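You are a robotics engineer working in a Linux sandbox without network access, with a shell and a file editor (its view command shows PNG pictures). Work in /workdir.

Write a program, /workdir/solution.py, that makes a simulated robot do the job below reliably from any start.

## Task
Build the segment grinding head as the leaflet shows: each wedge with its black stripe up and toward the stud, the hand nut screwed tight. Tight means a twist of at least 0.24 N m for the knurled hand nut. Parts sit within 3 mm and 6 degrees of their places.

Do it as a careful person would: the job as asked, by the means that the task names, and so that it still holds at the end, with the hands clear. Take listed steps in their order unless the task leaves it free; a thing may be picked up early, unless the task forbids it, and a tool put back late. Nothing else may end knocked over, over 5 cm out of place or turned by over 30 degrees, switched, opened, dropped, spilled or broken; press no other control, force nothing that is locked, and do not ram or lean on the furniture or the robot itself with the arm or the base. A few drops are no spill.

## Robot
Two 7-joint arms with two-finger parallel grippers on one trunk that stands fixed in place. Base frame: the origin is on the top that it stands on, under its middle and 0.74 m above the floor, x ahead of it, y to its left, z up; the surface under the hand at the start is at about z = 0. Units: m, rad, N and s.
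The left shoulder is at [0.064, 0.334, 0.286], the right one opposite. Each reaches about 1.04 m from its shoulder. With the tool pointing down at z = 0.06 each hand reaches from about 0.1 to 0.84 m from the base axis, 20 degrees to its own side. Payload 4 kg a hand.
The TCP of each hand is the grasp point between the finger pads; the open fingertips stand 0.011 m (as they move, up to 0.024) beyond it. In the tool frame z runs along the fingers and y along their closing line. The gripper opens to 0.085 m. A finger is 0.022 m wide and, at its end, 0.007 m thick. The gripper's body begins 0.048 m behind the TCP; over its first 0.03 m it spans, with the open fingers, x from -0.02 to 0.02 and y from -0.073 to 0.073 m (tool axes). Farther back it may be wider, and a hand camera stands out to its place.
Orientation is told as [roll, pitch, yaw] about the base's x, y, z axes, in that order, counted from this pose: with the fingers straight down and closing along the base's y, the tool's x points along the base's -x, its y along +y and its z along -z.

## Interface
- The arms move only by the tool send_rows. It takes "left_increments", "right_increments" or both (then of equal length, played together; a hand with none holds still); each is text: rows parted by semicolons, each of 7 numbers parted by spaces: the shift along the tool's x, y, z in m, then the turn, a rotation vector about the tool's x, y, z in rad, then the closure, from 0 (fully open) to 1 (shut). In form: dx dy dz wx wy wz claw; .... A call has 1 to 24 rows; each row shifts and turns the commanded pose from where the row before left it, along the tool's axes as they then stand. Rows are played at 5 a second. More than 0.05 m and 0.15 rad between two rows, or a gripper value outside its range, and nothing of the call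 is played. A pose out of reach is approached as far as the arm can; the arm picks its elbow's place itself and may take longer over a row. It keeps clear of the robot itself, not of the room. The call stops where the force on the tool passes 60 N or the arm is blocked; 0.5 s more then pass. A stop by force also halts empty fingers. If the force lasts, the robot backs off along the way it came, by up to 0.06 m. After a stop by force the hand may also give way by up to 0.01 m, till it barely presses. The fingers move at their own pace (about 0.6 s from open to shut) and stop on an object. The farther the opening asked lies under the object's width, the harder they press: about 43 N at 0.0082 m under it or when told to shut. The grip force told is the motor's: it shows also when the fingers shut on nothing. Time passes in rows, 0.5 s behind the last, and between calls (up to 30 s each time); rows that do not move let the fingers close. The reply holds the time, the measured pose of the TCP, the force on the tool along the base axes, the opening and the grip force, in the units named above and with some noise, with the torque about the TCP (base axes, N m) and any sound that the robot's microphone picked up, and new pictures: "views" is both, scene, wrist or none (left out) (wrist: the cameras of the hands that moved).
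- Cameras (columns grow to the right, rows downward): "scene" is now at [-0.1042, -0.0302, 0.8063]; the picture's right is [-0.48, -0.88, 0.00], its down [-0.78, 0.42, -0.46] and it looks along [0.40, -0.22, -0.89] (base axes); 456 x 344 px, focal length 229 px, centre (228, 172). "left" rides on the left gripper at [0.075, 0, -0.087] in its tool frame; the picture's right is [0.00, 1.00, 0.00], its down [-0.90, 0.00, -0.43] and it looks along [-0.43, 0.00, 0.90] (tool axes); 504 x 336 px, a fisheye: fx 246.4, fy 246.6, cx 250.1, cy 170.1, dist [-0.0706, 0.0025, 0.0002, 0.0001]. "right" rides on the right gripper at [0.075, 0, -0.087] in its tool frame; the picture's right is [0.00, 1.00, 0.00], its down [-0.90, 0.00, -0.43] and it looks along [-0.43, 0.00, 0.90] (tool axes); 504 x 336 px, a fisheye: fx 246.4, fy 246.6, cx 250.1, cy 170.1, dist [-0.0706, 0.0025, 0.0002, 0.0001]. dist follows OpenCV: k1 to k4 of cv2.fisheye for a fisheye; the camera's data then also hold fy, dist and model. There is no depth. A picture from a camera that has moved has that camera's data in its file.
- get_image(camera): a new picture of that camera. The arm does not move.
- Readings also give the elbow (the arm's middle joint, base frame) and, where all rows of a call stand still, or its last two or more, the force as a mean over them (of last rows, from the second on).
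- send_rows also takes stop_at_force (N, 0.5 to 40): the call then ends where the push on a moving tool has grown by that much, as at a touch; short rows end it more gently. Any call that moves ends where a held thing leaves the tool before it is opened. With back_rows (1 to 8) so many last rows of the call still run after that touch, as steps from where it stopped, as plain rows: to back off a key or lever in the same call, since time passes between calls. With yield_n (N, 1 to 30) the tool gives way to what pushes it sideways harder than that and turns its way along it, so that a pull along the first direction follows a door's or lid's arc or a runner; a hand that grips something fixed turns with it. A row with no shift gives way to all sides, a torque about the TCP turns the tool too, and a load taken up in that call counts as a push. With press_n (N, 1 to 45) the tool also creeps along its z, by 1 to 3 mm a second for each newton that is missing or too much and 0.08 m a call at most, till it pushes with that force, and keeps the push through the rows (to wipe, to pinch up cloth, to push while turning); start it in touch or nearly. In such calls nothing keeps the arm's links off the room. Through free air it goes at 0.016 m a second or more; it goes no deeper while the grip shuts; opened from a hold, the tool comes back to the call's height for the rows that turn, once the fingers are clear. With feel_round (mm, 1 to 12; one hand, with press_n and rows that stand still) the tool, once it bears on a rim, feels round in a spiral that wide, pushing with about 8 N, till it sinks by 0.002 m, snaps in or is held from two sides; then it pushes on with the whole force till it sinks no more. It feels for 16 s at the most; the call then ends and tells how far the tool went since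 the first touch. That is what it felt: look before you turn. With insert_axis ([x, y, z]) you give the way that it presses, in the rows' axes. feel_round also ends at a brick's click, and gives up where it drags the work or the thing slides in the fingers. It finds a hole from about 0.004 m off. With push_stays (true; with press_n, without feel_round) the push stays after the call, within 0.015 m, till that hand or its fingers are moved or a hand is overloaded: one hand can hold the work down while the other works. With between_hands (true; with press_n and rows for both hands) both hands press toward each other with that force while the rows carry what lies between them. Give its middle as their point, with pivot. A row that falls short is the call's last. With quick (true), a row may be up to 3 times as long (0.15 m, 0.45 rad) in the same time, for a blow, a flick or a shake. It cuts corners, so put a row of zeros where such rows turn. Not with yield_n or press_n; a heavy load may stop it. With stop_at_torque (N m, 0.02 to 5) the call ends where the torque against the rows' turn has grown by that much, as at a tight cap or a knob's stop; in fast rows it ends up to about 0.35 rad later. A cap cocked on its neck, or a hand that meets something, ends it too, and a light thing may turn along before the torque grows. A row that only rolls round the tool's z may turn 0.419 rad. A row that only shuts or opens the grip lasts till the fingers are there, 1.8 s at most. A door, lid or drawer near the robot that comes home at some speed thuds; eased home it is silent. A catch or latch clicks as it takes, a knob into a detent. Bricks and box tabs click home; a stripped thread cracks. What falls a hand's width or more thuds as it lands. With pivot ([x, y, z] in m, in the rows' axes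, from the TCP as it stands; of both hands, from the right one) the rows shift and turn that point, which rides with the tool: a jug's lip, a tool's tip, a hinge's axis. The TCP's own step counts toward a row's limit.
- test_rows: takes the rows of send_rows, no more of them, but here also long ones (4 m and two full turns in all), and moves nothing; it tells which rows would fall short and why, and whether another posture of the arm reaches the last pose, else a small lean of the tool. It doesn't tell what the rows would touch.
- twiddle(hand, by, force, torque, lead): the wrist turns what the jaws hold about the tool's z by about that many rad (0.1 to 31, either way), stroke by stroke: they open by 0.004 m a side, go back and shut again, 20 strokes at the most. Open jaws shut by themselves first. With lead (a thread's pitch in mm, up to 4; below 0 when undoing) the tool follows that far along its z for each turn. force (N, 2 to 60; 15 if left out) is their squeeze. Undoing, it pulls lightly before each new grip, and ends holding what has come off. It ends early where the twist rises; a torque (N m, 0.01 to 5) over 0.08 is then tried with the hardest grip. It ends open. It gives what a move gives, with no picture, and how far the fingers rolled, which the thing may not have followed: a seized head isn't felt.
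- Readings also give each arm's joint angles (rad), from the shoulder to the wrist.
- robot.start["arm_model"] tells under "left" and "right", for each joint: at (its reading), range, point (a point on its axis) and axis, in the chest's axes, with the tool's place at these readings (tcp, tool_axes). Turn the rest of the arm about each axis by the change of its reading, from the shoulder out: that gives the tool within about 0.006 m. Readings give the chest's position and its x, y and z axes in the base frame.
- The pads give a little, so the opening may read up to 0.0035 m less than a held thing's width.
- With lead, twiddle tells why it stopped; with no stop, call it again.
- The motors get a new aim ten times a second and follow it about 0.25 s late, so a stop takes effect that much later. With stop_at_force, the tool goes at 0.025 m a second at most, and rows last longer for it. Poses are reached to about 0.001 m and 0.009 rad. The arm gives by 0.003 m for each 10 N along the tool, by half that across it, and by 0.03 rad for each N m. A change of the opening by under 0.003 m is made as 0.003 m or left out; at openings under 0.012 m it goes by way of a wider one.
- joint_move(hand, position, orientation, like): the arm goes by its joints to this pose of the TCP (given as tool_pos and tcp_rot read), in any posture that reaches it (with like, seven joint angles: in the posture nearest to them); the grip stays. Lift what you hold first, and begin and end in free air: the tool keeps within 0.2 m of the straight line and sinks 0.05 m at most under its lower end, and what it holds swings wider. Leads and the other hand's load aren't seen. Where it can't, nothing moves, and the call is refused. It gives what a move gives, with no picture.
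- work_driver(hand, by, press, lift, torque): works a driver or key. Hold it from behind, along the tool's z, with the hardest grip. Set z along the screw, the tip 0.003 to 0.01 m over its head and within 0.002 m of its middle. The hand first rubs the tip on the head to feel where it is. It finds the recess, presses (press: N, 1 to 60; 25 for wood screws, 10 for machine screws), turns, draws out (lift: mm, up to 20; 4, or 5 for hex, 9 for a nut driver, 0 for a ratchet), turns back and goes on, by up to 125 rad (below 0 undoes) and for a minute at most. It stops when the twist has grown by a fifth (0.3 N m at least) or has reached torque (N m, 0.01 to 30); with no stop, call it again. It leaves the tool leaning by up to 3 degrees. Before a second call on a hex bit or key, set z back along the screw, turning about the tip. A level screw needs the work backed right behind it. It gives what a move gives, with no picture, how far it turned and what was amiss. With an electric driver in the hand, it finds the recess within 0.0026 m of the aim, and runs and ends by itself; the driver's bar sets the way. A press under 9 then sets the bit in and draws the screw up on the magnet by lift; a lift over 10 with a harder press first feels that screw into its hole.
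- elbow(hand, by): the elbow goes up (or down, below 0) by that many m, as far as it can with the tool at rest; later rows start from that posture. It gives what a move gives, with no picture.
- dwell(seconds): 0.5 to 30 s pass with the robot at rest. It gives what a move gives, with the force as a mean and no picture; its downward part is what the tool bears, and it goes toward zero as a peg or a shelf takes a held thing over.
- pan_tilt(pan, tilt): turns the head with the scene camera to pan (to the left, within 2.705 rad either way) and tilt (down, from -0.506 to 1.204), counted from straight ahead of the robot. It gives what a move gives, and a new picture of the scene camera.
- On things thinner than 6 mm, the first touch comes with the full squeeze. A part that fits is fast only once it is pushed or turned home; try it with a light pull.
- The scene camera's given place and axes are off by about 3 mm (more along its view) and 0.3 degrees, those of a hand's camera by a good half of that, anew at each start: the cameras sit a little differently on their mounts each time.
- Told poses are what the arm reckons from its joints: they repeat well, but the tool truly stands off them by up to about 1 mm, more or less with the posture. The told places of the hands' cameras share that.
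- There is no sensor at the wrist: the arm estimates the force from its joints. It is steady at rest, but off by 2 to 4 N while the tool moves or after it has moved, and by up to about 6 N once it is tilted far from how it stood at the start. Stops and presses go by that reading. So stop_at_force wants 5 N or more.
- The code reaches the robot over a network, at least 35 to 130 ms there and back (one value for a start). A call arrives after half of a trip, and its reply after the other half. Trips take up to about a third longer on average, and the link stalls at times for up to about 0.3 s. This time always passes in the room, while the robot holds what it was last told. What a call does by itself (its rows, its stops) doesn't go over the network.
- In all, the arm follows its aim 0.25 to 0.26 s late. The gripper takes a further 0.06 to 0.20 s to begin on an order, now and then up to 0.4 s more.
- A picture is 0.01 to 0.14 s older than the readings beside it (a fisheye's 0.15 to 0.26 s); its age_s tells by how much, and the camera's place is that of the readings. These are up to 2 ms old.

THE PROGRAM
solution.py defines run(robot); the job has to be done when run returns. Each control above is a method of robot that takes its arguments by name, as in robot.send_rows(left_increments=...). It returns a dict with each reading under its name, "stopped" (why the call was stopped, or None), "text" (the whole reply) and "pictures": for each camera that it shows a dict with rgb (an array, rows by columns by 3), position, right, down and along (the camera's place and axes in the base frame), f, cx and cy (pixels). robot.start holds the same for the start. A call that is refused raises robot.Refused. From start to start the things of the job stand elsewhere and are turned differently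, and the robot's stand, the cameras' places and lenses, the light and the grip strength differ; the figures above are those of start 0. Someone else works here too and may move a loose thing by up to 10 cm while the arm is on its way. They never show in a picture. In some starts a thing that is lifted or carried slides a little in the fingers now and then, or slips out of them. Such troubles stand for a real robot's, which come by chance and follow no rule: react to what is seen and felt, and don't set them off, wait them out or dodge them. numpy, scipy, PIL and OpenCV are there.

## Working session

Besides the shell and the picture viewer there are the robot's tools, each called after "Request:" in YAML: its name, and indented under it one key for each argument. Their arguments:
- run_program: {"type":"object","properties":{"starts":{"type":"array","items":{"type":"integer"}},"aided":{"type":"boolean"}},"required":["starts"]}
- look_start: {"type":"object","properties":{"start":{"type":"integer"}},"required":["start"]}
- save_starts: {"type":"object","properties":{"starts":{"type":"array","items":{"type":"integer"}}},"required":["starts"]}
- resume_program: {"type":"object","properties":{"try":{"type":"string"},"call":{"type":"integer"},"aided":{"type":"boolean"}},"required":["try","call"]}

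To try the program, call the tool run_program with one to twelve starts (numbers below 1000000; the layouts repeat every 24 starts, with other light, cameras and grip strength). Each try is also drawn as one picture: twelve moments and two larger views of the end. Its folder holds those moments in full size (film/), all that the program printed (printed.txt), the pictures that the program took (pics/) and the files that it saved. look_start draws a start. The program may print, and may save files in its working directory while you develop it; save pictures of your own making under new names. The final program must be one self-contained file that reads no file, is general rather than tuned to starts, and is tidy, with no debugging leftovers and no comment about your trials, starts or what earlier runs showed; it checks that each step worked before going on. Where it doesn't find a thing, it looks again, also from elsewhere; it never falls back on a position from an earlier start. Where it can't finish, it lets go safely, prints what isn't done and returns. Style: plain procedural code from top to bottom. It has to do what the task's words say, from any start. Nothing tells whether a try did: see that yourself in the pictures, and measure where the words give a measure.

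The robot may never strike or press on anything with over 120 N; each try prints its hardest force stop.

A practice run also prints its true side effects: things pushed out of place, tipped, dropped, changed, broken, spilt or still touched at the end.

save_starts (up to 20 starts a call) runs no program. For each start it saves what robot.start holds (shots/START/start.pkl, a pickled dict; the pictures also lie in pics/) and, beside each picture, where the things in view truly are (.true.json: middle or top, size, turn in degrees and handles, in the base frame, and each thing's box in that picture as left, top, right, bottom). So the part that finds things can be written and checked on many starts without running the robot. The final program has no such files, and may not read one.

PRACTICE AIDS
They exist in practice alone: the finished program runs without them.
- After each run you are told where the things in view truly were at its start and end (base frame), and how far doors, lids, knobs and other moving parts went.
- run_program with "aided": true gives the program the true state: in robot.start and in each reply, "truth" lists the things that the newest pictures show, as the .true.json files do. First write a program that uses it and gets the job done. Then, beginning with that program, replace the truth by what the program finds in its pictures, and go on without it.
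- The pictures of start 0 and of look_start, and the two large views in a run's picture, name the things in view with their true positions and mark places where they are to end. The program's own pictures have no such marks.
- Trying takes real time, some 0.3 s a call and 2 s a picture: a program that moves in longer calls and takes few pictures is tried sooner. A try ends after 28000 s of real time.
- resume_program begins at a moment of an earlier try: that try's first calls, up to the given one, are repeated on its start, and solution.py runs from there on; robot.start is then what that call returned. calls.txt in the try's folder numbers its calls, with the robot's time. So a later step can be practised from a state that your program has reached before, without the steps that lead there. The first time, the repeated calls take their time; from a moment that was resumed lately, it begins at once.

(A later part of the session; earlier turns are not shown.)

```bash
cd /workdir; cat src/g_job.py
```

```text
# ---------------------------------------------------------------- where parts can go

ORDER = ("pin", "sleeve", "wedge", "disc", "segment", "nut")
ENTRIES = {"pin": HEAD_TOP, "sleeve": STUD_TOP, "wedge": HEAD_TOP, "disc": STUD_TOP, "segment": HEAD_TOP, "nut": STUD_TOP}


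def places_of(kind):
    """Where the parts of a kind belong, in the bench frame."""
    if kind == "pin":
        return pose([[0, y, PIN_TOP - 0.0225] for y in (-HOLE_PITCH, HOLE_PITCH)])
    if kind == "wedge":
        return pose(R=POCKETS) @ pose([WEDGE_PITCH, 0, WEDGE_TOP - 0.02])
    if kind == "segment":
        return pose(R=POCKETS) @ pose([(SLOT_OUTER + SLOT_MIDDLE) / 2, 0, POCKET_FLOOR + 0.0425])
    height = {"sleeve": HEAD_TOP + 0.0065, "disc": WEDGE_TOP + 0.013, "nut": WEDGE_TOP + 0.036}[kind]
    return pose([[0, 0, height]], POCKETS[0])


def symmetries_of(kind):
    """The turns that leave a part as it was."""
    steps = {"wedge": 1, "segment": 2, "disc": 2}.get(kind, 24)
    flips = turn(0, np.array([0, np.pi] if kind in ("pin", "sleeve", "segment") else [0]))
    return pose(R=(turn(2, np.arange(steps) * 2 * np.pi / steps)[:, None] @ flips).reshape(-1, 3, 3))


def pedestal_range(points):
    """How far points lie from the pedestal of each working hand."""
    return np.array([norm(points[..., :2] - ARMS[hand]["shoulder"][:2]) for hand in WORLD["hands"]])


def head_seats(kind):
    """The poses that a part may have in a free place of the head, and their costs. Cramped places come first."""
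    taken = [part["place"] for part in parts_of(kind)]
    seats = np.concatenate([T @ symmetries_of(kind) for k, T in enumerate(WORLD["bench"] @ places_of(kind)) if k not in taken])
    room = np.minimum(pedestal_range(seats[:, :3, 3]).min(0), 0.3)
    return seats, 12 * (room - room.min())


def table_seats(part):
    """Poses in which a part can be set down in a free spot, and their costs. Upright is best."""
    kind = part["kind"]
    points = carry(WORLD["bench"], grid(np.arange(-0.24, 0.13, 0.02), np.arange(-0.42, 0.43, 0.02), [0.01]))
    room = np.min([distance(solid, points) for solid in trunk_solids() + bench_solids() + part_solids([part])], 0)
    room -= KINDS[kind]["size"][:2].max() / 2
    cramped = 40 * np.clip(0.07 - room, 0, 1) + 8 * np.clip(np.abs(pedestal_range(points) - 0.42) - 0.08, 0, 1).min(0)
    cramped = np.where(room > 0.02, cramped + norm(points - WORLD["bench"][:3, 3]), np.inf)
    spots = []
    while len(spots) < 5 and np.isfinite(cramped.min()):
        spots.append((points[cramped.argmin()], cramped.min()))
        cramped[norm(points - spots[-1][0]) < 0.1] = np.inf
    rests = KINDS[kind]["rests"][:None if kind in ("wedge", "nut") else 1]
    R = (turn(2, np.arange(8) * np.pi / 4)[:, None, None] @ rests[:, None] @ symmetries_of(kind)[:, :3, :3]).reshape(-1, 3, 3)
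    R = R[np.unique(R.reshape(-1, 9).round(3) + 0.0, axis=0, return_index=True)[1]]
    askew = 4 * (1 - R[:, 2, 2]) if len(rests) > 1 else np.zeros(len(R))
    upon = pose(-lowest(kind, pose(R=R))[:, None] * UP, R)
    return (np.concatenate([shifted(upon, point * [1, 1, 0]) for point, _ in spots]),
            np.concatenate([askew + cost for _, cost in spots]))


def coaxial(grasps):
    """Which grasps hold the nut so that a roll of the tool screws it on."""
    return (grasps[..., 2, 2] < -np.cos(0.06)) & (norm(carry(inverse(grasps), np.zeros((1, 3)))[..., 0, :2]) < 0.002)


def plan_for(part, to_head):
    """The cheapest way to take a part to the head, or to a free spot on the table."""
    seats, seat_costs = head_seats(part["kind"]) if to_head else table_seats(part)
    best = {"cost": np.inf}
    for hand in hands_for(part["pose"][:3, 3]):
        options = pick_options(hand, part)
        if to_head and part["kind"] == "nut":
            options = [column[coaxial(options[0])] for column in options]
        grasps, widths, costs, postures = options
        for tried in part["tried"]:
            costs = costs + 1.5 * (difference(part["pose"] @ grasps, tried)[1] < 0.5)
        cost, i, _, _ = best_pairing(hand, part, grasps, widths, costs, seats, seat_costs)
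        cost += 0.7 * (hand != LINK["busy"]) + 5 * (not to_head)
        if cost < best["cost"]:
            best = {"cost": cost, "hand": hand, "part": part, "to_head": to_head,
                    "grasp": grasps[i], "wide": widths[i], "posture": postures[i]}
        if best["cost"] < 3:
            break
    return best


def choose(kind):
    """What to move next: a part to the head, else to a better spot, else a part that is in the way."""
    def remote(part):
        return norm(part["pose"][:2, 3] - WORLD["bench"][:2, 3])

    parts = sorted(loose(kind), key=remote)
    for some in ([part for part in parts if remote(part) < HEAD_RADIUS], parts):
        best = {"cost": np.inf}
        for to_head, enough in ((True, 3.2), (False, 9)):
            for part in some:
                if best["cost"] > enough:
                    best = min(best, plan_for(part, to_head), key=lambda plan: plan["cost"])
        if np.isfinite(best["cost"]):
            return best
    others = [part for name in ORDER if name != kind for part in loose(name)]
    gaps = [min([difference(part["pose"], stuck["pose"])[0] for stuck in parts], default=1) for part in others]
    for k in np.argsort(gaps)[:(np.array(gaps) < 0.17).sum()]:
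        if not others[k]["sure"]:
            examine(others[k])
        plan = {"cost": np.inf} if others[k]["pose"] is None else plan_for(others[k], False)
        if np.isfinite(plan["cost"]):
            return plan
    return None


# ---------------------------------------------------------------- handling a part

def take(hand, part, grasp, wide, posture):
    """Picks a part up. Tells whether the hand holds it."""
    arm, kind = ARMS[hand], part["kind"]
    T = part["pose"] @ grasp
    way = approach_way(T)
    arm["opening"] = wide + SLACK
    part["tried"].append(T)
    if not travel(hand, shifted(T, way), posture):
        return False
    view = snap(hand)
    review(view)
    if part["pose"] is None or not confirm(part, view):
        part.update(sure=False, tried=[])
        return False
    T = part["pose"] @ grasp
    move(hand, shifted(T, 0.8 * way))
    move(hand, T, stop_at_force=8)
    if 0.0008 < difference(tool(hand), T)[0] < 0.003 and LINK["now"]["stopped"] is None:
        steer(hand, T, stop_at_force=8)
    if difference(tool(hand), T)[0] < 0.0035:
        set_opening(hand, 0)
        if abs(width(hand) - wide) < 0.0035:
            off = inverse(tool(hand)) @ T
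            grip = pose(off[:3, 3] * [1, 0, 1], turn(1, np.arctan2(off[0, 2], off[2, 2]))) @ inverse(grasp)
            lift = lift_for(kind, part["pose"])
            arm.update(part=part, grip=grip, wide=wide)
            part.update(pose=None, tried=[])
            move(hand, shifted(arm["aim"], lift))
            return arm["part"] is not None
        set_opening(hand, wide + SLACK)
    move(hand, shifted(T, way))
    part["sure"] = False
    return False


def edge_merit(view, edges, poses):
    """For each pose, how strongly the picture's colours change across a shape's edges (0 to 1)."""
    pixels = project(view, carry(poses, edges[:, :3]))
    along = project(view, carry(poses, edges[:, :3] + 1e-4 * edges[:, 3:6])) - pixels
    normals = along[..., ::-1] * [1, -1] / (norm(along)[..., None] + 1e-12)
    change = norm(sample(view["rgb"], pixels + 1.2 * normals) - sample(view["rgb"], pixels - 1.2 * normals))
    clear = sample(view["clear"], pixels)
    return (clear * change / (change + 20)).sum(-1) / (clear.sum(-1) + 0.1 * len(edges))


def check_grip(hand, view):
    """Finds anew how the held part sits in the fingers. Tells whether it has slid.

    A part slides mostly along its weight and turns about the pads.
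    """
    arm, held = ARMS[hand], view["tool"]
    kind, T = arm["part"]["kind"], held @ arm["grip"]
    if kind != "disc":
        view = {**view, "clear": np.ones_like(view["clear"])}
    pad = held @ pose([0, 0, tip_length(arm["wide"]) - 0.006], turn(1, np.arctan2(-held[2, 0], -held[2, 2])))
    hanging = inverse(pad) @ T

    def coloured(poses):
        return 1 if kind == "pin" else colour_share(view, kind, poses)[1]

    def fitted(start, spread):
        prior = near(start, spread, pad[:3, :3])
        found, met = fit_thing(kind, [view], start @ hanging, lambda T: prior(T @ inverse(hanging)), [2, 1.5, 1.5], [])
        return found, met * coloured(found)

    still, met = fitted(pad, [1.5e-4, 2e-4, 1.5e-4, 0.002, 0.002, 0.002])
    slides = grid([0] if kind == "pin" else [-0.0024, -0.0012, 0, 0.0012, 0.0024], [0], np.arange(-0.005, 0.0101, 0.001),
                  np.arange(-0.09, 0.1, 0.03) if kind == "pin" else np.arange(-0.6, 0.61, 0.03))
    odd = norm(slides / [0.0025, 1, 0.012, 0.5])
    pads = pad @ pose(slides[:, :3], turn(1, slides[:, 3]))
    edges = shown_edges(view, KINDS[kind]["edges"], T, own_solids(kind, T))
    merit = edge_merit(view, edges[::len(edges) // 120 + 1], pads @ hanging) * coloured(pads @ hanging) * (1 - 0.15 * odd)
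    fits = []
    for _ in range(4):
        best = merit.argmax()
        merit[norm((slides - slides[best]) / [0.002, 1, 0.0025, 0.08]) < 1] = 0
        found, score = fitted(pads[best], [2e-4, 2e-4, 0.002, 0.002, 0.02, 0.002])
        fits.append((score * (1 - 0.1 * odd[best]), found))
    better, moved = max(fits, key=lambda fit: fit[0])
    off, turned = difference(moved, T)
    slid = better > met + 0.08 and (off > 0.0015 or turned > 0.03)
    arm["grip"] = inverse(held) @ (moved if slid else still)
    LINK["debug"] = (met, better, moved, still)
    return slid


def bring(hand, seats, seat_costs):
    """Carries the held part to above the best of the seats. Gives that seat, or None."""
    arm = ARMS[hand]
    part = arm["part"]
    for _ in range(4):
        _, _, seat, posture = best_pairing(hand, part, inverse(arm["grip"])[None], np.array([arm["wide"]]), np.zeros(1), seats, seat_costs)
        if seat is None:
            return None
        arrived = travel(hand, shifted(seat @ inverse(arm["grip"]), lift_for(part["kind"], seat)), posture)
        view = snap(hand)
        if arm["part"] is None:
            return None
        if not check_grip(hand, view) and arrived:
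            return seat
        if not arrived:
            off, turned = difference(seats, seat)
            seat_costs = seat_costs + 2 * ((off < 0.01) & (turned < 0.6))
    return None


def let_go(hand):
    """Opens the fingers and draws the hand back. The part is taken to stay where it is."""
    arm = ARMS[hand]
    part, arm["part"] = arm["part"], None
    part.update(pose=tool(hand) @ arm["grip"], examined=False)
    set_opening(hand, arm["wide"] + SLACK)
    way = approach_way(arm["aim"])
    move(hand, shifted(arm["aim"], way * max(1, (0.14 - arm["aim"][2, 3]) / 0.07)))


def sink(hand, depth):
    """Lowers the held part by at most that much, till it bears on something."""
    aim = ARMS[hand]["aim"]
    depths = np.unique(np.minimum(np.r_[0.0015, 0.003, 0.0045, np.arange(0.008, depth + 0.004, 0.004)], depth))
    follow(hand, shifted(aim, -depths[:, None] * UP), stop_at_force=7)


def height_over(hand, seat):
    return (tool(hand) @ ARMS[hand]["grip"])[2, 3] - seat[2, 3]


def set_down(hand):
    """Stands the held part on a free spot of the table."""
    arm = ARMS[hand]
    part = arm["part"]
    seat = bring(hand, *table_seats(part))
    if seat is None:
        return
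    for height in (0.04, 0.015):
        move(hand, shifted(seat @ inverse(arm["grip"]), height * UP))
    view = snap(hand)
    if arm["part"] is not None and check_grip(hand, view):
        move(hand, shifted(seat @ inverse(arm["grip"]), 0.015 * UP), stop_at_force=8)
    if arm["part"] is not None:
        sink(hand, 0.019)
    if arm["part"] is not None:
        level = abs(height_over(hand, seat)) < 0.003
        let_go(hand)
        part.update(pose=rested(part["kind"], part["pose"])[0], sure=level)


def head_frame(hand, view):
    """The bench frame as it appears from where the hand now stands."""
    arm, bench = ARMS[hand], WORLD["bench"]
    solids = part_solids() + head_solids()[2:] + solids_of(arm["part"]["kind"], view["tool"] @ arm["grip"])
    T, met = fit_shape([view], HEAD_EDGES, bench, near(bench, [5e-4, 5e-4, 1.5e-4, 0.001, 0.001, 0.002]), [3, 2, 1.5, 1.5], solids)
    return T if met > 0.35 and difference(T, bench)[0] < 0.003 else bench


def feel_in(hand, width_mm, press=10):
    """Feels round for the opening under the held part, and pushes the part in."""
    rest(hand, 2, press_n=press, feel_round=width_mm, insert_axis=(-ARMS[hand]["aim"][2, :3]).tolist())


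def insert(hand, seat):
    """Lowers the held part into its seat on the head. Tells whether it got there; the fingers stay shut."""
    arm = ARMS[hand]
    kind, local = arm["part"]["kind"], inverse(WORLD["bench"]) @ seat
    entry = ENTRIES[kind] - lowest(kind, seat)
    depth = {"nut": entry - 0.0005, "pin": 0.007}.get(kind, 0.0028)
    shifts = {"wedge": pose([[-0.0012, 0, 0], [-0.0022, 0, 0]]), "disc": pose(R=turn(2, np.array([0.05, -0.05, 0.1, -0.1])))}
    bias = pose([-0.0005 * (kind == "wedge"), 0, 0])
    for attempt in range(4):
        move(hand, shifted(seat @ bias @ inverse(arm["grip"]), (entry + 0.008) * UP))
        view = snap(hand)
        if arm["part"] is None or check_grip(hand, view):
            return False
        seat = head_frame(hand, view) @ local
        for height in (0.0055, 0.0035, 0.0015):
            steer(hand, shifted(seat @ bias @ inverse(arm["grip"]), (entry + height) * UP), stop_at_force=7)
        sink(hand, entry + 0.0055)
        if arm["part"] is not None and height_over(hand, seat) > entry - 0.004 and (attempt or kind == "nut"):
            feel_in(hand, 3 + attempt // 2 * 2)
        for shift in shifts.get(kind, pose([[0, 0, 0]])):
            height = height_over(hand, seat)
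            if arm["part"] is not None and depth < height < entry - 0.004:
                move(hand, shifted(seat @ shift @ inverse(arm["grip"]), (height + 0.002) * UP), step=0.002)
                sink(hand, height + 0.006)
        if arm["part"] is None or height_over(hand, seat) < depth:
            return arm["part"] is not None
        move(hand, shifted(arm["aim"], (entry + 0.008 - height_over(hand, seat)) * UP), step=0.01)
    return False


def tighten(hand):
    """Screws the nut down. Tells whether it was felt to be tight."""
    ARMS[hand]["part"] = None
    for _ in range(4):
        reply = LINK["robot"].twiddle(hand=hand, by=30, force=20, torque=0.4, lead=1.75)
        LINK["now"] = reply
        ARMS[hand].update(aim=tool(hand), opening=width(hand))
        print(reply["stopped"], {k: v for k, v in reply.items() if not k.startswith(("left", "right", "pict", "text", "truth", "chest"))}, reply["text"][-500:])
        if reply["stopped"]:
            return True
    return False


def deliver(hand):
    """Puts the held part into a free place of the head and lets it go."""
    arm = ARMS[hand]
    part = arm["part"]
    kind = part["kind"]
    for _ in range(3):
        seat = bring(hand, *head_seats(kind))
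        if seat is None or kind == "nut" and not coaxial(inverse(arm["grip"])):
            return
        if insert(hand, seat):
            if kind == "nut":
                WORLD["tight"] = tighten(hand)
                arm["part"] = part
            let_go(hand)
            part.update(pose=seat, place=int(difference(WORLD["bench"] @ places_of(kind), seat)[0].argmin()))
            return
        if arm["part"] is None:
            return
        move(hand, shifted(arm["aim"], lift_for(kind, tool(hand) @ arm["grip"])))
        if arm["part"] is None:
            return


def drop_gently(hand):
    """Lowers the held part where it is, as far as it goes, and lets it go."""
    part = ARMS[hand]["part"]
    sink(hand, lowest(part["kind"], tool(hand) @ ARMS[hand]["grip"]) + 0.003)
    if ARMS[hand]["part"] is not None:
        let_go(hand)
        part["sure"] = False


# ---------------------------------------------------------------- the job

def inspect(kind):
    """Looks at the head from two sides. Parts of this kind that don't sit right count as loose again."""
    views = look_round(WORLD["bench"][:3, 3] + 0.07 * UP, [0.2, 0.24, 0.3], 2)
    for part in parts_of(kind):
        solids = head_solids()[:2] + part_solids([part])
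        T, met = fit_thing(kind, views, part["pose"], near(part["pose"], [0.002, 0.002, 0.002, 0.04, 0.04, 0.04]), [4, 3, 2, 1.5], solids)
        off, turned = difference(T, part["pose"])
        print("  inspect", kind, np.round([off * 1000, np.degrees(turned), met], 2), (T - part["pose"])[:3, 3].round(4) * 1000)
    return not loose(kind) and not missing(kind)


def fit_parts(kind):
    """Puts all parts of a kind into their places. Tells whether they are seen to sit there."""
    for _ in range(3 * COUNTS[kind] + 9):
        if not loose(kind) and not missing(kind) and inspect(kind):
            return True
        for name in ORDER:
            search(name, everywhere=name == kind and not loose(kind))
        for part in loose(kind):
            if not part["sure"]:
                examine(part)
        plan = choose(kind)
        if plan is None:
            if missing(kind) and any(part["last"] is not None for part in missing(kind)):
                continue
            return False
        hand = plan["hand"]
        take_turn(hand)
        if take(hand, plan["part"], plan["grasp"], plan["wide"], plan["posture"]):
            for way in (deliver, set_down, drop_gently)[not plan["to_head"]:]:
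                if ARMS[hand]["part"] is not None:
                    way(hand)
    return False


def wake(robot):
    for store in (LINK, ARMS, CAMERAS, WORLD):
        store.clear()
    LINK.update(robot=robot, now=robot.start, busy=None)
    WORLD.update(parts=[], views=[], floor=0.1, tight=False)
    for hand in HANDS:
        read_arm(hand, robot.start)
    return [develop(camera, robot.start["pictures"][camera]) for camera in ("scene", *HANDS)]


def run(robot):
    if not find_head(wake(robot)):
        print("Not done: the grinding head was not found, so no part is fitted.")
        return
    take_stock()
    for k, kind in enumerate(ORDER):
        if not fit_parts(kind):
            print("Not done:", ", ".join(ORDER[k:]))
            break
    park(LINK["busy"])
```

```bash
cd /workdir; cat dev.py tr.py sub.py; cat kv.py; cat t8.py; cat layouts.txt | head -60; ls runs
```

```text
"development wrapper: records pictures, readings and truth"
import sys,time,pickle,json,traceback; sys.path.insert(0,'/workdir')
import main as M
from main import *
np.set_printoptions(precision=4,suppress=True,linewidth=200)
REC={'views':[],'truth':[],'log':[]}
_dev=M.develop
def slim(r): return {k:v for k,v in r.items() if k not in('pictures','text','truth')}
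def develop_rec(camera,raw):
    v=_dev(camera,raw); v['index']=len(REC['views']); REC['views'].append((camera,raw,slim(LINK['now']))); return v
M.develop=develop_rec
class Spy:
    def __init__(s,r): s.r=r; s.start=r.start; s.Refused=r.Refused; s.calls=0; REC['start']=slim(r.start); REC['truth'].append(r.start.get('truth'))
    def __getattr__(s,n):
        f=getattr(s.r,n)
        def g(**k):
            s.calls+=1
            try: out=f(**k)
            except s.r.Refused as e: say('REFUSED',n,str(e)[:200]); raise
            if n=='get_image': REC['truth'].append(out.get('truth'))
            if n=='test_rows' and not out['text'].startswith('every row'): say('  test:',out['text'][:110])
            if n!='test_rows' and REC.get('loud') and (out.get('stopped') and 'as much as was asked' not in out['stopped'] or 'as far as the arm' in out['text']): say('  stop:',n,str(out.get('stopped'))[:150],'SHORT' if 'as far as' in out['text'] else '')
            if n=='joint_move' and REC.get('loud'): say('  jm',k['hand'])
            return out
        return g
def say(*a): print('[%6.1f #%d]'%(LINK['now'].get('clock',0),getattr(LINK.get('robot'),'calls',0)),*a)
def yaw(T): return np.degrees(np.arctan2(T[1,0],T[0,0]))
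def mm(T): return np.r_[T[:3,3]*1000,np.degrees(Rotation.from_matrix(T[:3,:3]).as_rotvec())].round(2)
def dump():
    REC.update(bench=WORLD.get('bench'),hands=WORLD.get('hands'),mounts={c:v['mount'] for c,v in CAMERAS.items()})
    pickle.dump(REC,open('rec.pkl','wb'))
def guarded(f):
    def run(robot):
        t=time.process_time()
        try: f(Spy(robot))
        except Exception: traceback.print_exc(file=sys.stdout)
        dump(); say('cpu',round(time.process_time()-t,1),'pictures',len(REC['views']))
    return run
def checkpoint(name):
    n=LINK['robot'].calls
    pickle.dump((n,ARMS,CAMERAS,WORLD,{k:(slim(v) if k=='now' else v) for k,v in LINK.items() if k!='robot'},REC['start']),open(f'/workdir/ck/{name}.pkl','wb')); say('checkpoint',name,'call',n)
def restore(robot,name):
    n,a,c,w,l,REC['start']=pickle.load(open(f'/workdir/ck/{name}.pkl','rb'))
    for s,v in ((ARMS,a),(CAMERAS,c),(WORLD,w),(LINK,l)): s.clear(); s.update(v)
    LINK['robot']=robot; robot.calls=n; REC['cameras']=c
def keep(v,tag,**k):
    REC.setdefault('kept',[]).append(dict(view={a:b for a,b in v.items() if a not in('colours','backdrop')},tag=tag,now=slim(LINK['now']),parts=[dict(p) for p in WORLD['parts']],bench=WORLD['bench'],**k))
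def force(h): return np.array(LINK['now'][h+'_ft_force'])
def true_of(name):
    return [(t['centre'],t['yaw'],t['tilt']) for t in REC['truth'][-1] or [] if name in t['name']]
"logs what the program does, by wrapping its functions"
from dev import *
import dev
def wrap_fn(name,before=None,after=None):
    f=getattr(M,name)
    def g(*a,**k):
        b=before(*a,**k) if before else None
        r=f(*a,**k)
        if after: after(r,b,*a,**k)
        return r
    setattr(M,name,g)
def loc(T): return (inverse(WORLD['bench'])@T)
def where(T):
    L=loc(T); return '%s up %s'%((L[:3,3]*1000).round(1),L[:3,2].round(2))
NAMES=dict(pin='drive pin',sleeve='nylon sleeve',wedge='brass wedge',disc='clamp disc',segment='grinding segment',nut='xx')
def truth_near(kind,T):
    c=[(norm(np.array(c)-T[:3,3]),c,y,t) for c,y,t in true_of(NAMES[kind])]
    if not c: return ''
    d,c,y,t=min(c,key=lambda x:x[0]); return 'TRUE off %s tilt %s (mine %.0f)'%(((np.array(c)-T[:3,3])*1000).round(1),t,np.degrees(np.arccos(min(1,abs(T[2,2])))))
FITS=[]
wrap_fn('fit_thing',None,lambda r,b,*a,**k:FITS.append(r[1]) or FITS.__delitem__(slice(0,-20)))
def a_choose(r,b,kind):
    if r is None: say('NO PLAN',kind,[where(p['pose']) for p in loose(kind)],len(missing(kind))); return
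    T=r['part']['pose']@r['grasp']
    say('plan',r['part']['kind'],r['hand'],'head' if r['to_head'] else 'TABLE','cost %.1f'%r['cost'],where(r['part']['pose']),'w %.0f tilt %.0f'%(r['wide']*1000,np.degrees(np.arccos(-T[2,2]))))
wrap_fn('choose',None,a_choose)
def a_confirm(r,b,part,view):
    keep(view,'pick',kind=part['kind'],T=part['pose'])
    say('  confirm' if r else '  NOT CONFIRMED','%.2f'%FITS[-1],((part['pose']-b)[:3,3]*1000).round(1),truth_near(part['kind'],part['pose']))
wrap_fn('confirm',lambda part,view:part['pose'].copy(),a_confirm)
wrap_fn('take',None,lambda r,b,h,*a:r or say('  TAKE FAILED',width(h)))
def a_grip(r,b,h,view):
    arm=ARMS[h]; T=view['tool']@arm['grip']; kind=arm['part']['kind']; keep(view,'slid' if r else 'held',kind=kind,T=T,T0=view['tool']@b,wide=arm['wide'],true=true_of(NAMES[kind]))
    d=arm['grip']@inverse(b)
    far=min([norm(np.array(c)-T[:3,3]) for c,y,t in true_of(NAMES[kind])] or [0])
    if r or far>.002 or REC.get('all'): say('  SLID' if r else '  grip',((arm['grip']-b)[:3,3]*1000).round(1),mm(d)[4],'met %.2f / %.2f'%(FITS[-6],max(FITS[-5:])),truth_near(kind,T))
wrap_fn('check_grip',lambda h,v:ARMS[h]['grip'].copy(),a_grip)
SEAT=[None]
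def a_frame(r,b,h,view): SEAT[0]=r@SEAT[1]; REC.get('all') and say('  frame',mm(inverse(WORLD['bench'])@r)[:3])
wrap_fn('head_frame',None,a_frame)
def b_insert(h,seat): SEAT[:]=[seat,loc(seat)]
def a_insert(r,b,h,seat): r or say('  INSERT FAILED'); SEAT[0]=None
wrap_fn('insert',b_insert,a_insert)
def off_seat(h): return mm(inverse(SEAT[0])@tool(h)@ARMS[h]['grip'])[:3] if SEAT[0] is not None else ''
wrap_fn('sink',lambda h,d:off_seat(h),lambda r,b,h,d:say('  sink',b,'->',off_seat(h)))
wrap_fn('feel_in',None,lambda r,b,h,*a:say('  FELT',off_seat(h),LINK['now']['stopped'][:70] if LINK['now']['stopped'] else None))
wrap_fn('forget',lambda part,point:sys._getframe(2).f_code.co_name,lambda r,b,part,point:say('  FORGET',part['kind'],'by',b,(loc(pose(point))[:3,3]*1000).round()))
def a_identify(r,b,kind,clues,seed):
    if WORLD['floor']==0:
        say('  identify',kind,len(clues),'%.2f'%r[1],*((where(r[0]),truth_near(kind,r[0])) if r[0] is not None else ()))
        if r[0] is not None:
            for v,_ in clues[:3]: keep(v,'identify',kind=kind,T=r[0])
wrap_fn('identify',None,a_identify)
wrap_fn('survey',lambda *a:say('survey'))
wrap_fn('take_stock',None,lambda r,b:say('stock',{k:(len(missing(k)),sum(not p['sure'] for p in parts_of(k))) for k in COUNTS if missing(k) or not all(p['sure'] for p in parts_of(k))},WORLD['hands']))
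wrap_fn('set_down',lambda h:say('  set down'))
wrap_fn('drop_gently',lambda h:say('  DROP GENTLY'))
wrap_fn('travel',None,lambda r,b,h,*a:r or say('  travel failed',h))
wrap_fn('park',None,lambda r,b,h:r or say('  PARK FAILED',h))
def b_fit(kind):
    if REC.get('ck'): checkpoint('%s_%s'%(REC['ck'],kind))
wrap_fn('fit_parts',b_fit)
def go_on(first):
    for kind in ORDER[ORDER.index(first):]:
        if not M.fit_parts(kind): print('Not done',kind); break
    M.park(LINK['busy'])
def sub(f,a,b):
    f='/workdir/src/'+f; s=open(f).read(); assert s.count(a)==1,(f,a,s.count(a)); open(f,'w').write(s.replace(a,b))
from off import *
import os
def kept(run,ck=None):
    R=pickle.load(open(glob.glob(f'runs/{run}*/rec.pkl')[0],'rb'))
    for c,m in R['mounts'].items(): CAMERAS[c]={'mount':m}
    WORLD.update(bench=R['bench'],floor=0)
    return R['kept']
def show(K,size=300,cols=5,r=None):
    ims=[]
    for k in K:
        v=dict(k['view']); v['rgb']=255*(v['rgb']/255)**0.75/1.2
        im=crop(v,k['T'][:3,3],[(KINDS[k['kind']]['edges'],k['T'],own_solids(k['kind'],k['T']))],r or max(0.035,KINDS[k['kind']]['size'].max()*.66),size)
        cv2.putText(im,'%s %.0f'%(k['tag'],k['now']['clock']),(3,14),0,.5,(255,255,0),1); ims.append(im)
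    sheet(ims,cols=min(cols,len(ims)))
if __name__=='__main__':
    K=kept(sys.argv[1]); tags=sys.argv[2].split(','); kinds=sys.argv[3].split(',') if len(sys.argv)>3 and sys.argv[3]!='all' else None
    t0,t1=(float(sys.argv[4]),float(sys.argv[5])) if len(sys.argv)>4 else (0,1e9)
    show([k for k in K if (k['tag'] in tags or tags==['all']) and (not kinds or k['kind'] in kinds) and t0<=k['now']['clock']<=t1][:15])
from kv import *
def test(run,kinds=None,verbose=True):
    K=kept(run); out=[]; lastT=None
    for k in K:
        if k['tag'] not in('held','slid') or (kinds and k['kind'] not in kinds): continue
        v=k['view']; v['colours']=sort_colours(v['rgb']); h=v['camera']
        ARMS[h]={'part':{'kind':k['kind']},'grip':inverse(v['tool'])@k['T0'],'wide':k['wide']}
        t=time.time(); r=M.check_grip(h,v); met,better,moved,still=LINK['debug']; T=v['tool']@ARMS[h]['grip']
        if k['true']:
            c,y,tilt=min(k['true'],key=lambda x:norm(np.array(x[0])-T[:3,3]))
            if norm(c-T[:3,3])>.03: c=None
        else: c=None
        f=lambda T:'%s %4.1f'%(' '.join('%5.1f'%x for x in (c-T[:3,3])*1000),np.degrees(np.arccos(min(1,abs(T[2,2]))))-min(tilt,180-tilt)) if c is not None else ' '.join('%5.1f'%x for x in (k['T0']-T)[:3,3]*1000)
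        if verbose: print('%4.0f %-7s w%2.0f %s %.2f %.2f | nominal %s | moved %s | tt %2.0f'%(k['now']['clock'],k['kind'],k['wide']*1000,'SLID' if r else '    ',met,better,f(k['T0']),f(moved),np.degrees(np.arccos(min(1,-v['tool'][2,2])))))
        out.append(dict(k,T=moved))
    return out
if __name__=='__main__':
    o=test(sys.argv[1],sys.argv[2].split(',') if len(sys.argv)>2 else None); show(o[:20])
== 0 [0.4555, -0.0621, 0.3679] [0.0619, -0.6763, 0.3603] [-0.497, 1.094] [0.817, 0.627, 0.098, 0.782, -0.058, 1.737, 2.393] [-1.496, 0.079, 0.08, 1.606, -0.007, 1.457, -1.566]
   brass wedge (0.252,-0.768,0.020|-113,0) (0.154,-0.606,0.020|155,0) (0.153,-0.471,0.020|179,0) (0.174,-0.522,0.020|8,0) (0.355,-0.482,0.020|165,0) (0.242,-0.480,0.020|64,0) {(0.016, 0.03, 0.04)}
   clamp disc (0.443,0.004,0.013|-32,0) {(0.115, 0.115, 0.026)}
   drive pin (0.242,-0.604,0.029|177,0) (0.302,-0.607,0.029|177,0) {(0.01, 0.01, 0.045)}
   grinding segment (0.011,-0.172,0.043|40,0) (0.534,-0.137,0.043|90,0) (0.151,-0.375,0.043|122,0) (0.117,-0.267,0.043|5,0) (0.414,-0.451,0.043|137,0) (0.259,-0.255,0.043|-73,0) {(0.018, 0.05, 0.085)}
   nylon sleeve (0.372,-0.701,0.007|148,0) {(0.028, 0.028, 0.013)}
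== 1 [0.4551, -0.0671, 0.3982] [0.1685, -0.6625, 0.3859] [-0.527, 0.939] [0.764, 0.665, -0.065, 0.614, 0.042, 1.862, 2.339] [-0.902, 0.079, 0.396, 1.527, -0.031, 1.541, -1.843]
   brass wedge (0.210,-0.400,0.020|161,0) (0.367,-0.739,0.020|1,0) (0.159,-0.601,0.020|-120,0) (0.498,-0.592,0.020|-148,0) (0.325,-0.751,0.020|-73,0) (0.178,-0.509,0.020|-34,0) {(0.016, 0.03, 0.04)}
   clamp disc (0.223,-0.078,0.013|75,0) {(0.115, 0.115, 0.026)}
   drive pin (0.275,-0.652,0.029|180,0) (0.335,-0.652,0.029|180,0) {(0.01, 0.01, 0.045)}
   grinding segment (0.152,-0.310,0.043|-150,0) (0.471,-0.473,0.043|-103,0) (0.226,-0.317,0.043|-73,0) (0.486,-0.432,0.043|89,0) (0.439,-0.312,0.043|75,0) (0.297,-0.299,0.043|55,0) {(0.018, 0.05, 0.085)}
   nylon sleeve (0.431,-0.520,0.011|150,22) {(0.028, 0.028, 0.013)}
== 2 [0.4002, 0.4826, 0.3687] [0.4995, -0.3357, 0.2447] [0.574, 1.187] [0.106, 0.148, 0.637, 1.524, -0.089, 1.499, -2.609] [0.749, 0.585, 1.23, 1.641, -0.567, 1.325, -2.569]
   brass wedge (0.437,-0.109,0.020|21,0) (0.264,-0.139,0.020|-85,0) (0.271,0.067,0.020|122,0) (0.363,-0.149,0.020|141,0) (0.100,0.015,0.020|168,0) (0.125,-0.135,0.020|37,0) {(0.016, 0.03, 0.04)}
   clamp disc (0.347,0.520,0.013|14,0) {(0.115, 0.115, 0.026)}
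   drive pin (0.175,-0.052,0.029|-180,0) (0.235,-0.052,0.029|-180,0) {(0.01, 0.01, 0.045)}
   grinding segment (0.044,0.130,0.043|128,0) (0.050,0.466,0.043|-19,0) (0.076,0.185,0.043|-71,0) (0.248,0.294,0.043|76,0) (0.125,0.278,0.043|-172,0) (0.377,0.237,0.043|3,0) {(0.018, 0.05, 0.085)}
   nylon sleeve (0.136,0.104,0.007|92,0) {(0.028, 0.028, 0.013)}
== 3 [0.4588, -0.0303, 0.3656] [0.2062, -0.782, 0.3083] [-0.733, 0.995] [0.775, 0.562, 0.096, 0.902, -0.051, 1.679, 2.442] [-0.963, 0.415, 0.464, 1.358, -0.187, 1.407, -1.717]
   brass wedge (0.473,-0.756,0.020|63,0) (0.477,-0.473,0.020|-83,0) (0.135,-0.413,0.020|94,0) (0.306,-0.713,0.020|-81,0) (0.122,-0.665,0.020|146,0) (0.268,-0.802,0.020|-29,0) {(0.016, 0.03, 0.04)}
   clamp disc (0.426,-0.037,0.013|-101,0) {(0.115, 0.115, 0.026)}
   drive pin (0.253,-0.626,0.029|177,0) (0.313,-0.629,0.029|177,0) {(0.01, 0.01, 0.045)}
   grinding segment (0.238,-0.328,0.043|-47,0) (0.296,-0.225,0.049|0,0) (0.458,-0.154,0.043|83,0) (0.458,-0.306,0.043|-122,0) (0.156,-0.204,0.043|-145,0) (0.334,-0.293,0.043|61,0) {(0.018, 0.05, 0.085)}
   nylon sleeve (0.485,-0.393,0.007|-4,0) {(0.028, 0.028, 0.013)}
== 4 [0.4595, -0.0021, 0.383] [0.1707, -0.6622, 0.3463] [-0.536, 0.955] [0.62, 0.524, -0.148, 0.918, 0.075, 1.703, 2.402] [-0.974, 0.091, 0.312, 1.641, -0.028, 1.417, -1.855]
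   brass wedge (0.178,-0.480,0.020|-144,0) (0.461,-0.631,0.020|5,0) (0.102,-0.602,0.020|112,0) (0.436,-0.714,0.020|4,0) (0.495,-0.536,0.020|-107,0) (0.471,-0.363,0.020|143,0) {(0.016, 0.03, 0.04)}
   clamp disc (0.459,-0.079,0.013|-178,0) {(0.115, 0.115, 0.026)}
   drive pin (0.252,-0.618,0.029|176,0) (0.311,-0.623,0.029|176,0) {(0.01, 0.01, 0.045)}
   grinding segment (0.163,-0.354,0.043|-121,0) (0.190,-0.415,0.043|-87,0) (0.154,-0.187,0.043|150,0) (0.232,-0.123,0.043|-178,0) (0.376,-0.297,0.043|143,0) (0.263,-0.311,0.043|138,0) {(0.018, 0.05, 0.085)}
   nylon sleeve (0.377,-0.774,0.007|-41,0) {(0.028, 0.028, 0.013)}
== 5 [0.3608, 0.4998, 0.3672] [0.3694, 0.0688, 0.3305] [0.279, 1.121] [-0.157, 0.072, 0.394, 1.595, -0.028, 1.482, -2.585] [0.909, 0.471, 0.002, 1.164, -0.002, 1.506, 2.234]
   brass wedge (0.237,0.306,0.020|-49,0) (0.124,0.255,0.020|164,0) (0.461,0.076,0.020|70,0) (0.063,-0.083,0.020|-37,0) (0.279,-0.036,0.020|80,0) (0.009,-0.202,0.020|104,0) {(0.016, 0.03, 0.04)}
   clamp disc (0.637,0.241,0.013|-122,0) {(0.115, 0.115, 0.026)}
   drive pin (0.106,-0.044,0.029|135,0) (0.148,-0.086,0.029|135,0) {(0.01, 0.01, 0.045)}
   grinding segment (0.516,0.277,0.043|40,0) (0.586,0.366,0.043|148,0) (0.292,0.395,0.043|-97,0) (0.161,0.349,0.043|-122,0) (0.487,0.185,0.049|-45,0) (0.408,0.008,0.043|-31,0) {(0.018, 0.05, 0.085)}
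   nylon sleeve (0.295,-0.112,0.025|-107,0) {(0.028, 0.028, 0.013)}
== 6 [0.3439, 0.3058, 0.3525] [0.377, 0.0104, 0.3382] [0.182, 1.155] [1.726, -0.438, 1.133, 1.801, 0.396, 1.538, 2.499] [0.827, 0.368, 0.016, 1.302, -0.007, 1.47, 2.325]
   brass wedge (0.113,-0.216,0.020|-112,0) (0.357,-0.231,0.020|3,0) (0.114,0.026,0.020|37,0) (0.137,-0.310,0.020|-64,0) (0.374,0.106,0.020|-53,0) (0.394,0.177,0.020|29,0) {(0.016, 0.03, 0.04)}
   clamp disc (0.164,0.455,0.013|-160,0) {(0.115, 0.115, 0.026)}
   drive pin (0.204,-0.162,0.029|-175,0) (0.263,-0.157,0.029|-175,0) {(0.01, 0.01, 0.045)}
   grinding segment (0.334,0.188,0.043|37,0) (0.262,0.194,0.043|49,0) (0.284,0.375,0.043|108,0) (0.009,0.217,0.043|-143,0) (0.383,0.402,0.043|93,0) (0.083,0.110,0.043|-97,0) {(0.018, 0.05, 0.085)}
   nylon sleeve (0.081,-0.117,0.007|-113,0) {(0.028, 0.028, 0.013)}
== 7 [0.4589, -0.0295, 0.3982] [0.0623, -0.6762, 0.3535] [-0.679, 1.033] [0.75, 0.578, 0.047, 0.768, -0.026, 1.796, 2.426] [-1.478, 0.08, 0.099, 1.625, -0.009, 1.436, -1.562]
   brass wedge (0.089,-0.512,0.020|173,0) (0.107,-0.811,0.020|-60,0) (0.383,-0.792,0.020|89,0) (0.294,-0.818,0.020|-155,0) (0.136,-0.611,0.020|62,0) (0.228,-0.571,0.020|-67,0) {(0.016, 0.03, 0.04)}
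   clamp disc (0.214,-0.109,0.013|-173,0) {(0.115, 0.115, 0.026)}
   drive pin (0.244,-0.697,0.029|178,0) (0.304,-0.699,0.029|178,0) {(0.01, 0.01, 0.045)}
   grinding segment (0.332,-0.362,0.043|25,0) (0.435,-0.459,0.043|-102,0) (0.171,-0.410,0.043|-35,0) (0.139,-0.311,0.043|-148,0) (0.276,-0.343,0.043|-38,0) (0.487,-0.209,0.043|16,0) {(0.018, 0.05, 0.085)}
   nylon sleeve (0.133,-0.728,0.007|-131,0) {(0.028, 0.028, 0.013)}
== 8 [0.4582, -0.0344, 0.3981] [0.2062, -0.7815, 0.2923] [-0.771, 1.007] [0.649, 0.6, -0.23, 0.747, 0.134, 1.805, 2.335] [-0.991, 0.421, 0.414, 1.395, -0.169, 1.36, -1.733]
   brass wedge (0.112,-0.719,0.020|76,0) (0.464,-0.766,0.020|-34,0) (0.125,-0.629,0.020|27,0) (0.293,-0.760,0.020|-174,0) (0.205,-0.573,0.020|-145,0) (0.488,-0.516,0.020|29,0) {(0.016, 0.03, 0.04)}
   clamp disc (0.245,-0.083,0.013|-5,0) {(0.115, 0.115, 0.026)}
   drive pin (0.309,-0.672,0.029|-179,0) (0.369,-0.671,0.029|-179,0) {(0.01, 0.01, 0.045)}
   grinding segment (0.214,-0.484,0.043|-162,0) (0.321,-0.298,0.009|-32,90) (0.195,-0.281,0.043|-152,0) (0.418,-0.026,0.043|-153,0) (0.205,-0.396,0.043|155,0) (0.473,-0.304,0.043|61,0) {(0.018, 0.05, 0.085)}
   nylon sleeve (0.493,-0.453,0.007|-17,0) {(0.028, 0.028, 0.013)}
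== 9 [0.4592, -0.0284, 0.3983] [0.0622, -0.6765, 0.3901] [-0.677, 0.937] [0.724, 0.578, -0.01, 0.77, 0.005, 1.794, 2.409] [-1.431, 0.073, 0.15, 1.517, -0.01, 1.552, -1.559]
   brass wedge (0.193,-0.241,0.020|-125,0) (0.132,-0.667,0.020|40,0) (0.196,-0.674,0.020|-133,0) (0.478,-0.518,0.020|75,0) (0.539,-0.681,0.020|72,0) (0.389,-0.750,0.020|-60,0) {(0.016, 0.03, 0.04)}
   clamp disc (0.450,-0.043,0.013|-133,0) {(0.115, 0.115, 0.026)}
   drive pin (0.246,-0.648,0.029|-180,0) (0.306,-0.648,0.029|-180,0) {(0.01, 0.01, 0.045)}
   grinding segment (0.508,-0.162,0.043|100,0) (0.138,-0.447,0.009|64,90) (0.213,-0.391,0.009|-133,90) (0.429,-0.287,0.043|89,0) (0.294,-0.148,0.043|-78,0) (0.483,-0.399,0.043|45,0) {(0.018, 0.05, 0.085)}
   nylon sleeve (0.463,-0.331,0.007|-163,0) {(0.028, 0.028, 0.013)}
002_start1
004_start6
005_start6
006_start0
007_start6
008_start6
009_start0
009_start6
010_start1
010_start12
010_start14
010_start17
010_start18
010_start2
010_start3
010_start5
010_start9
011_start4
012_start4
013_start4
014_start0
014_start4
```

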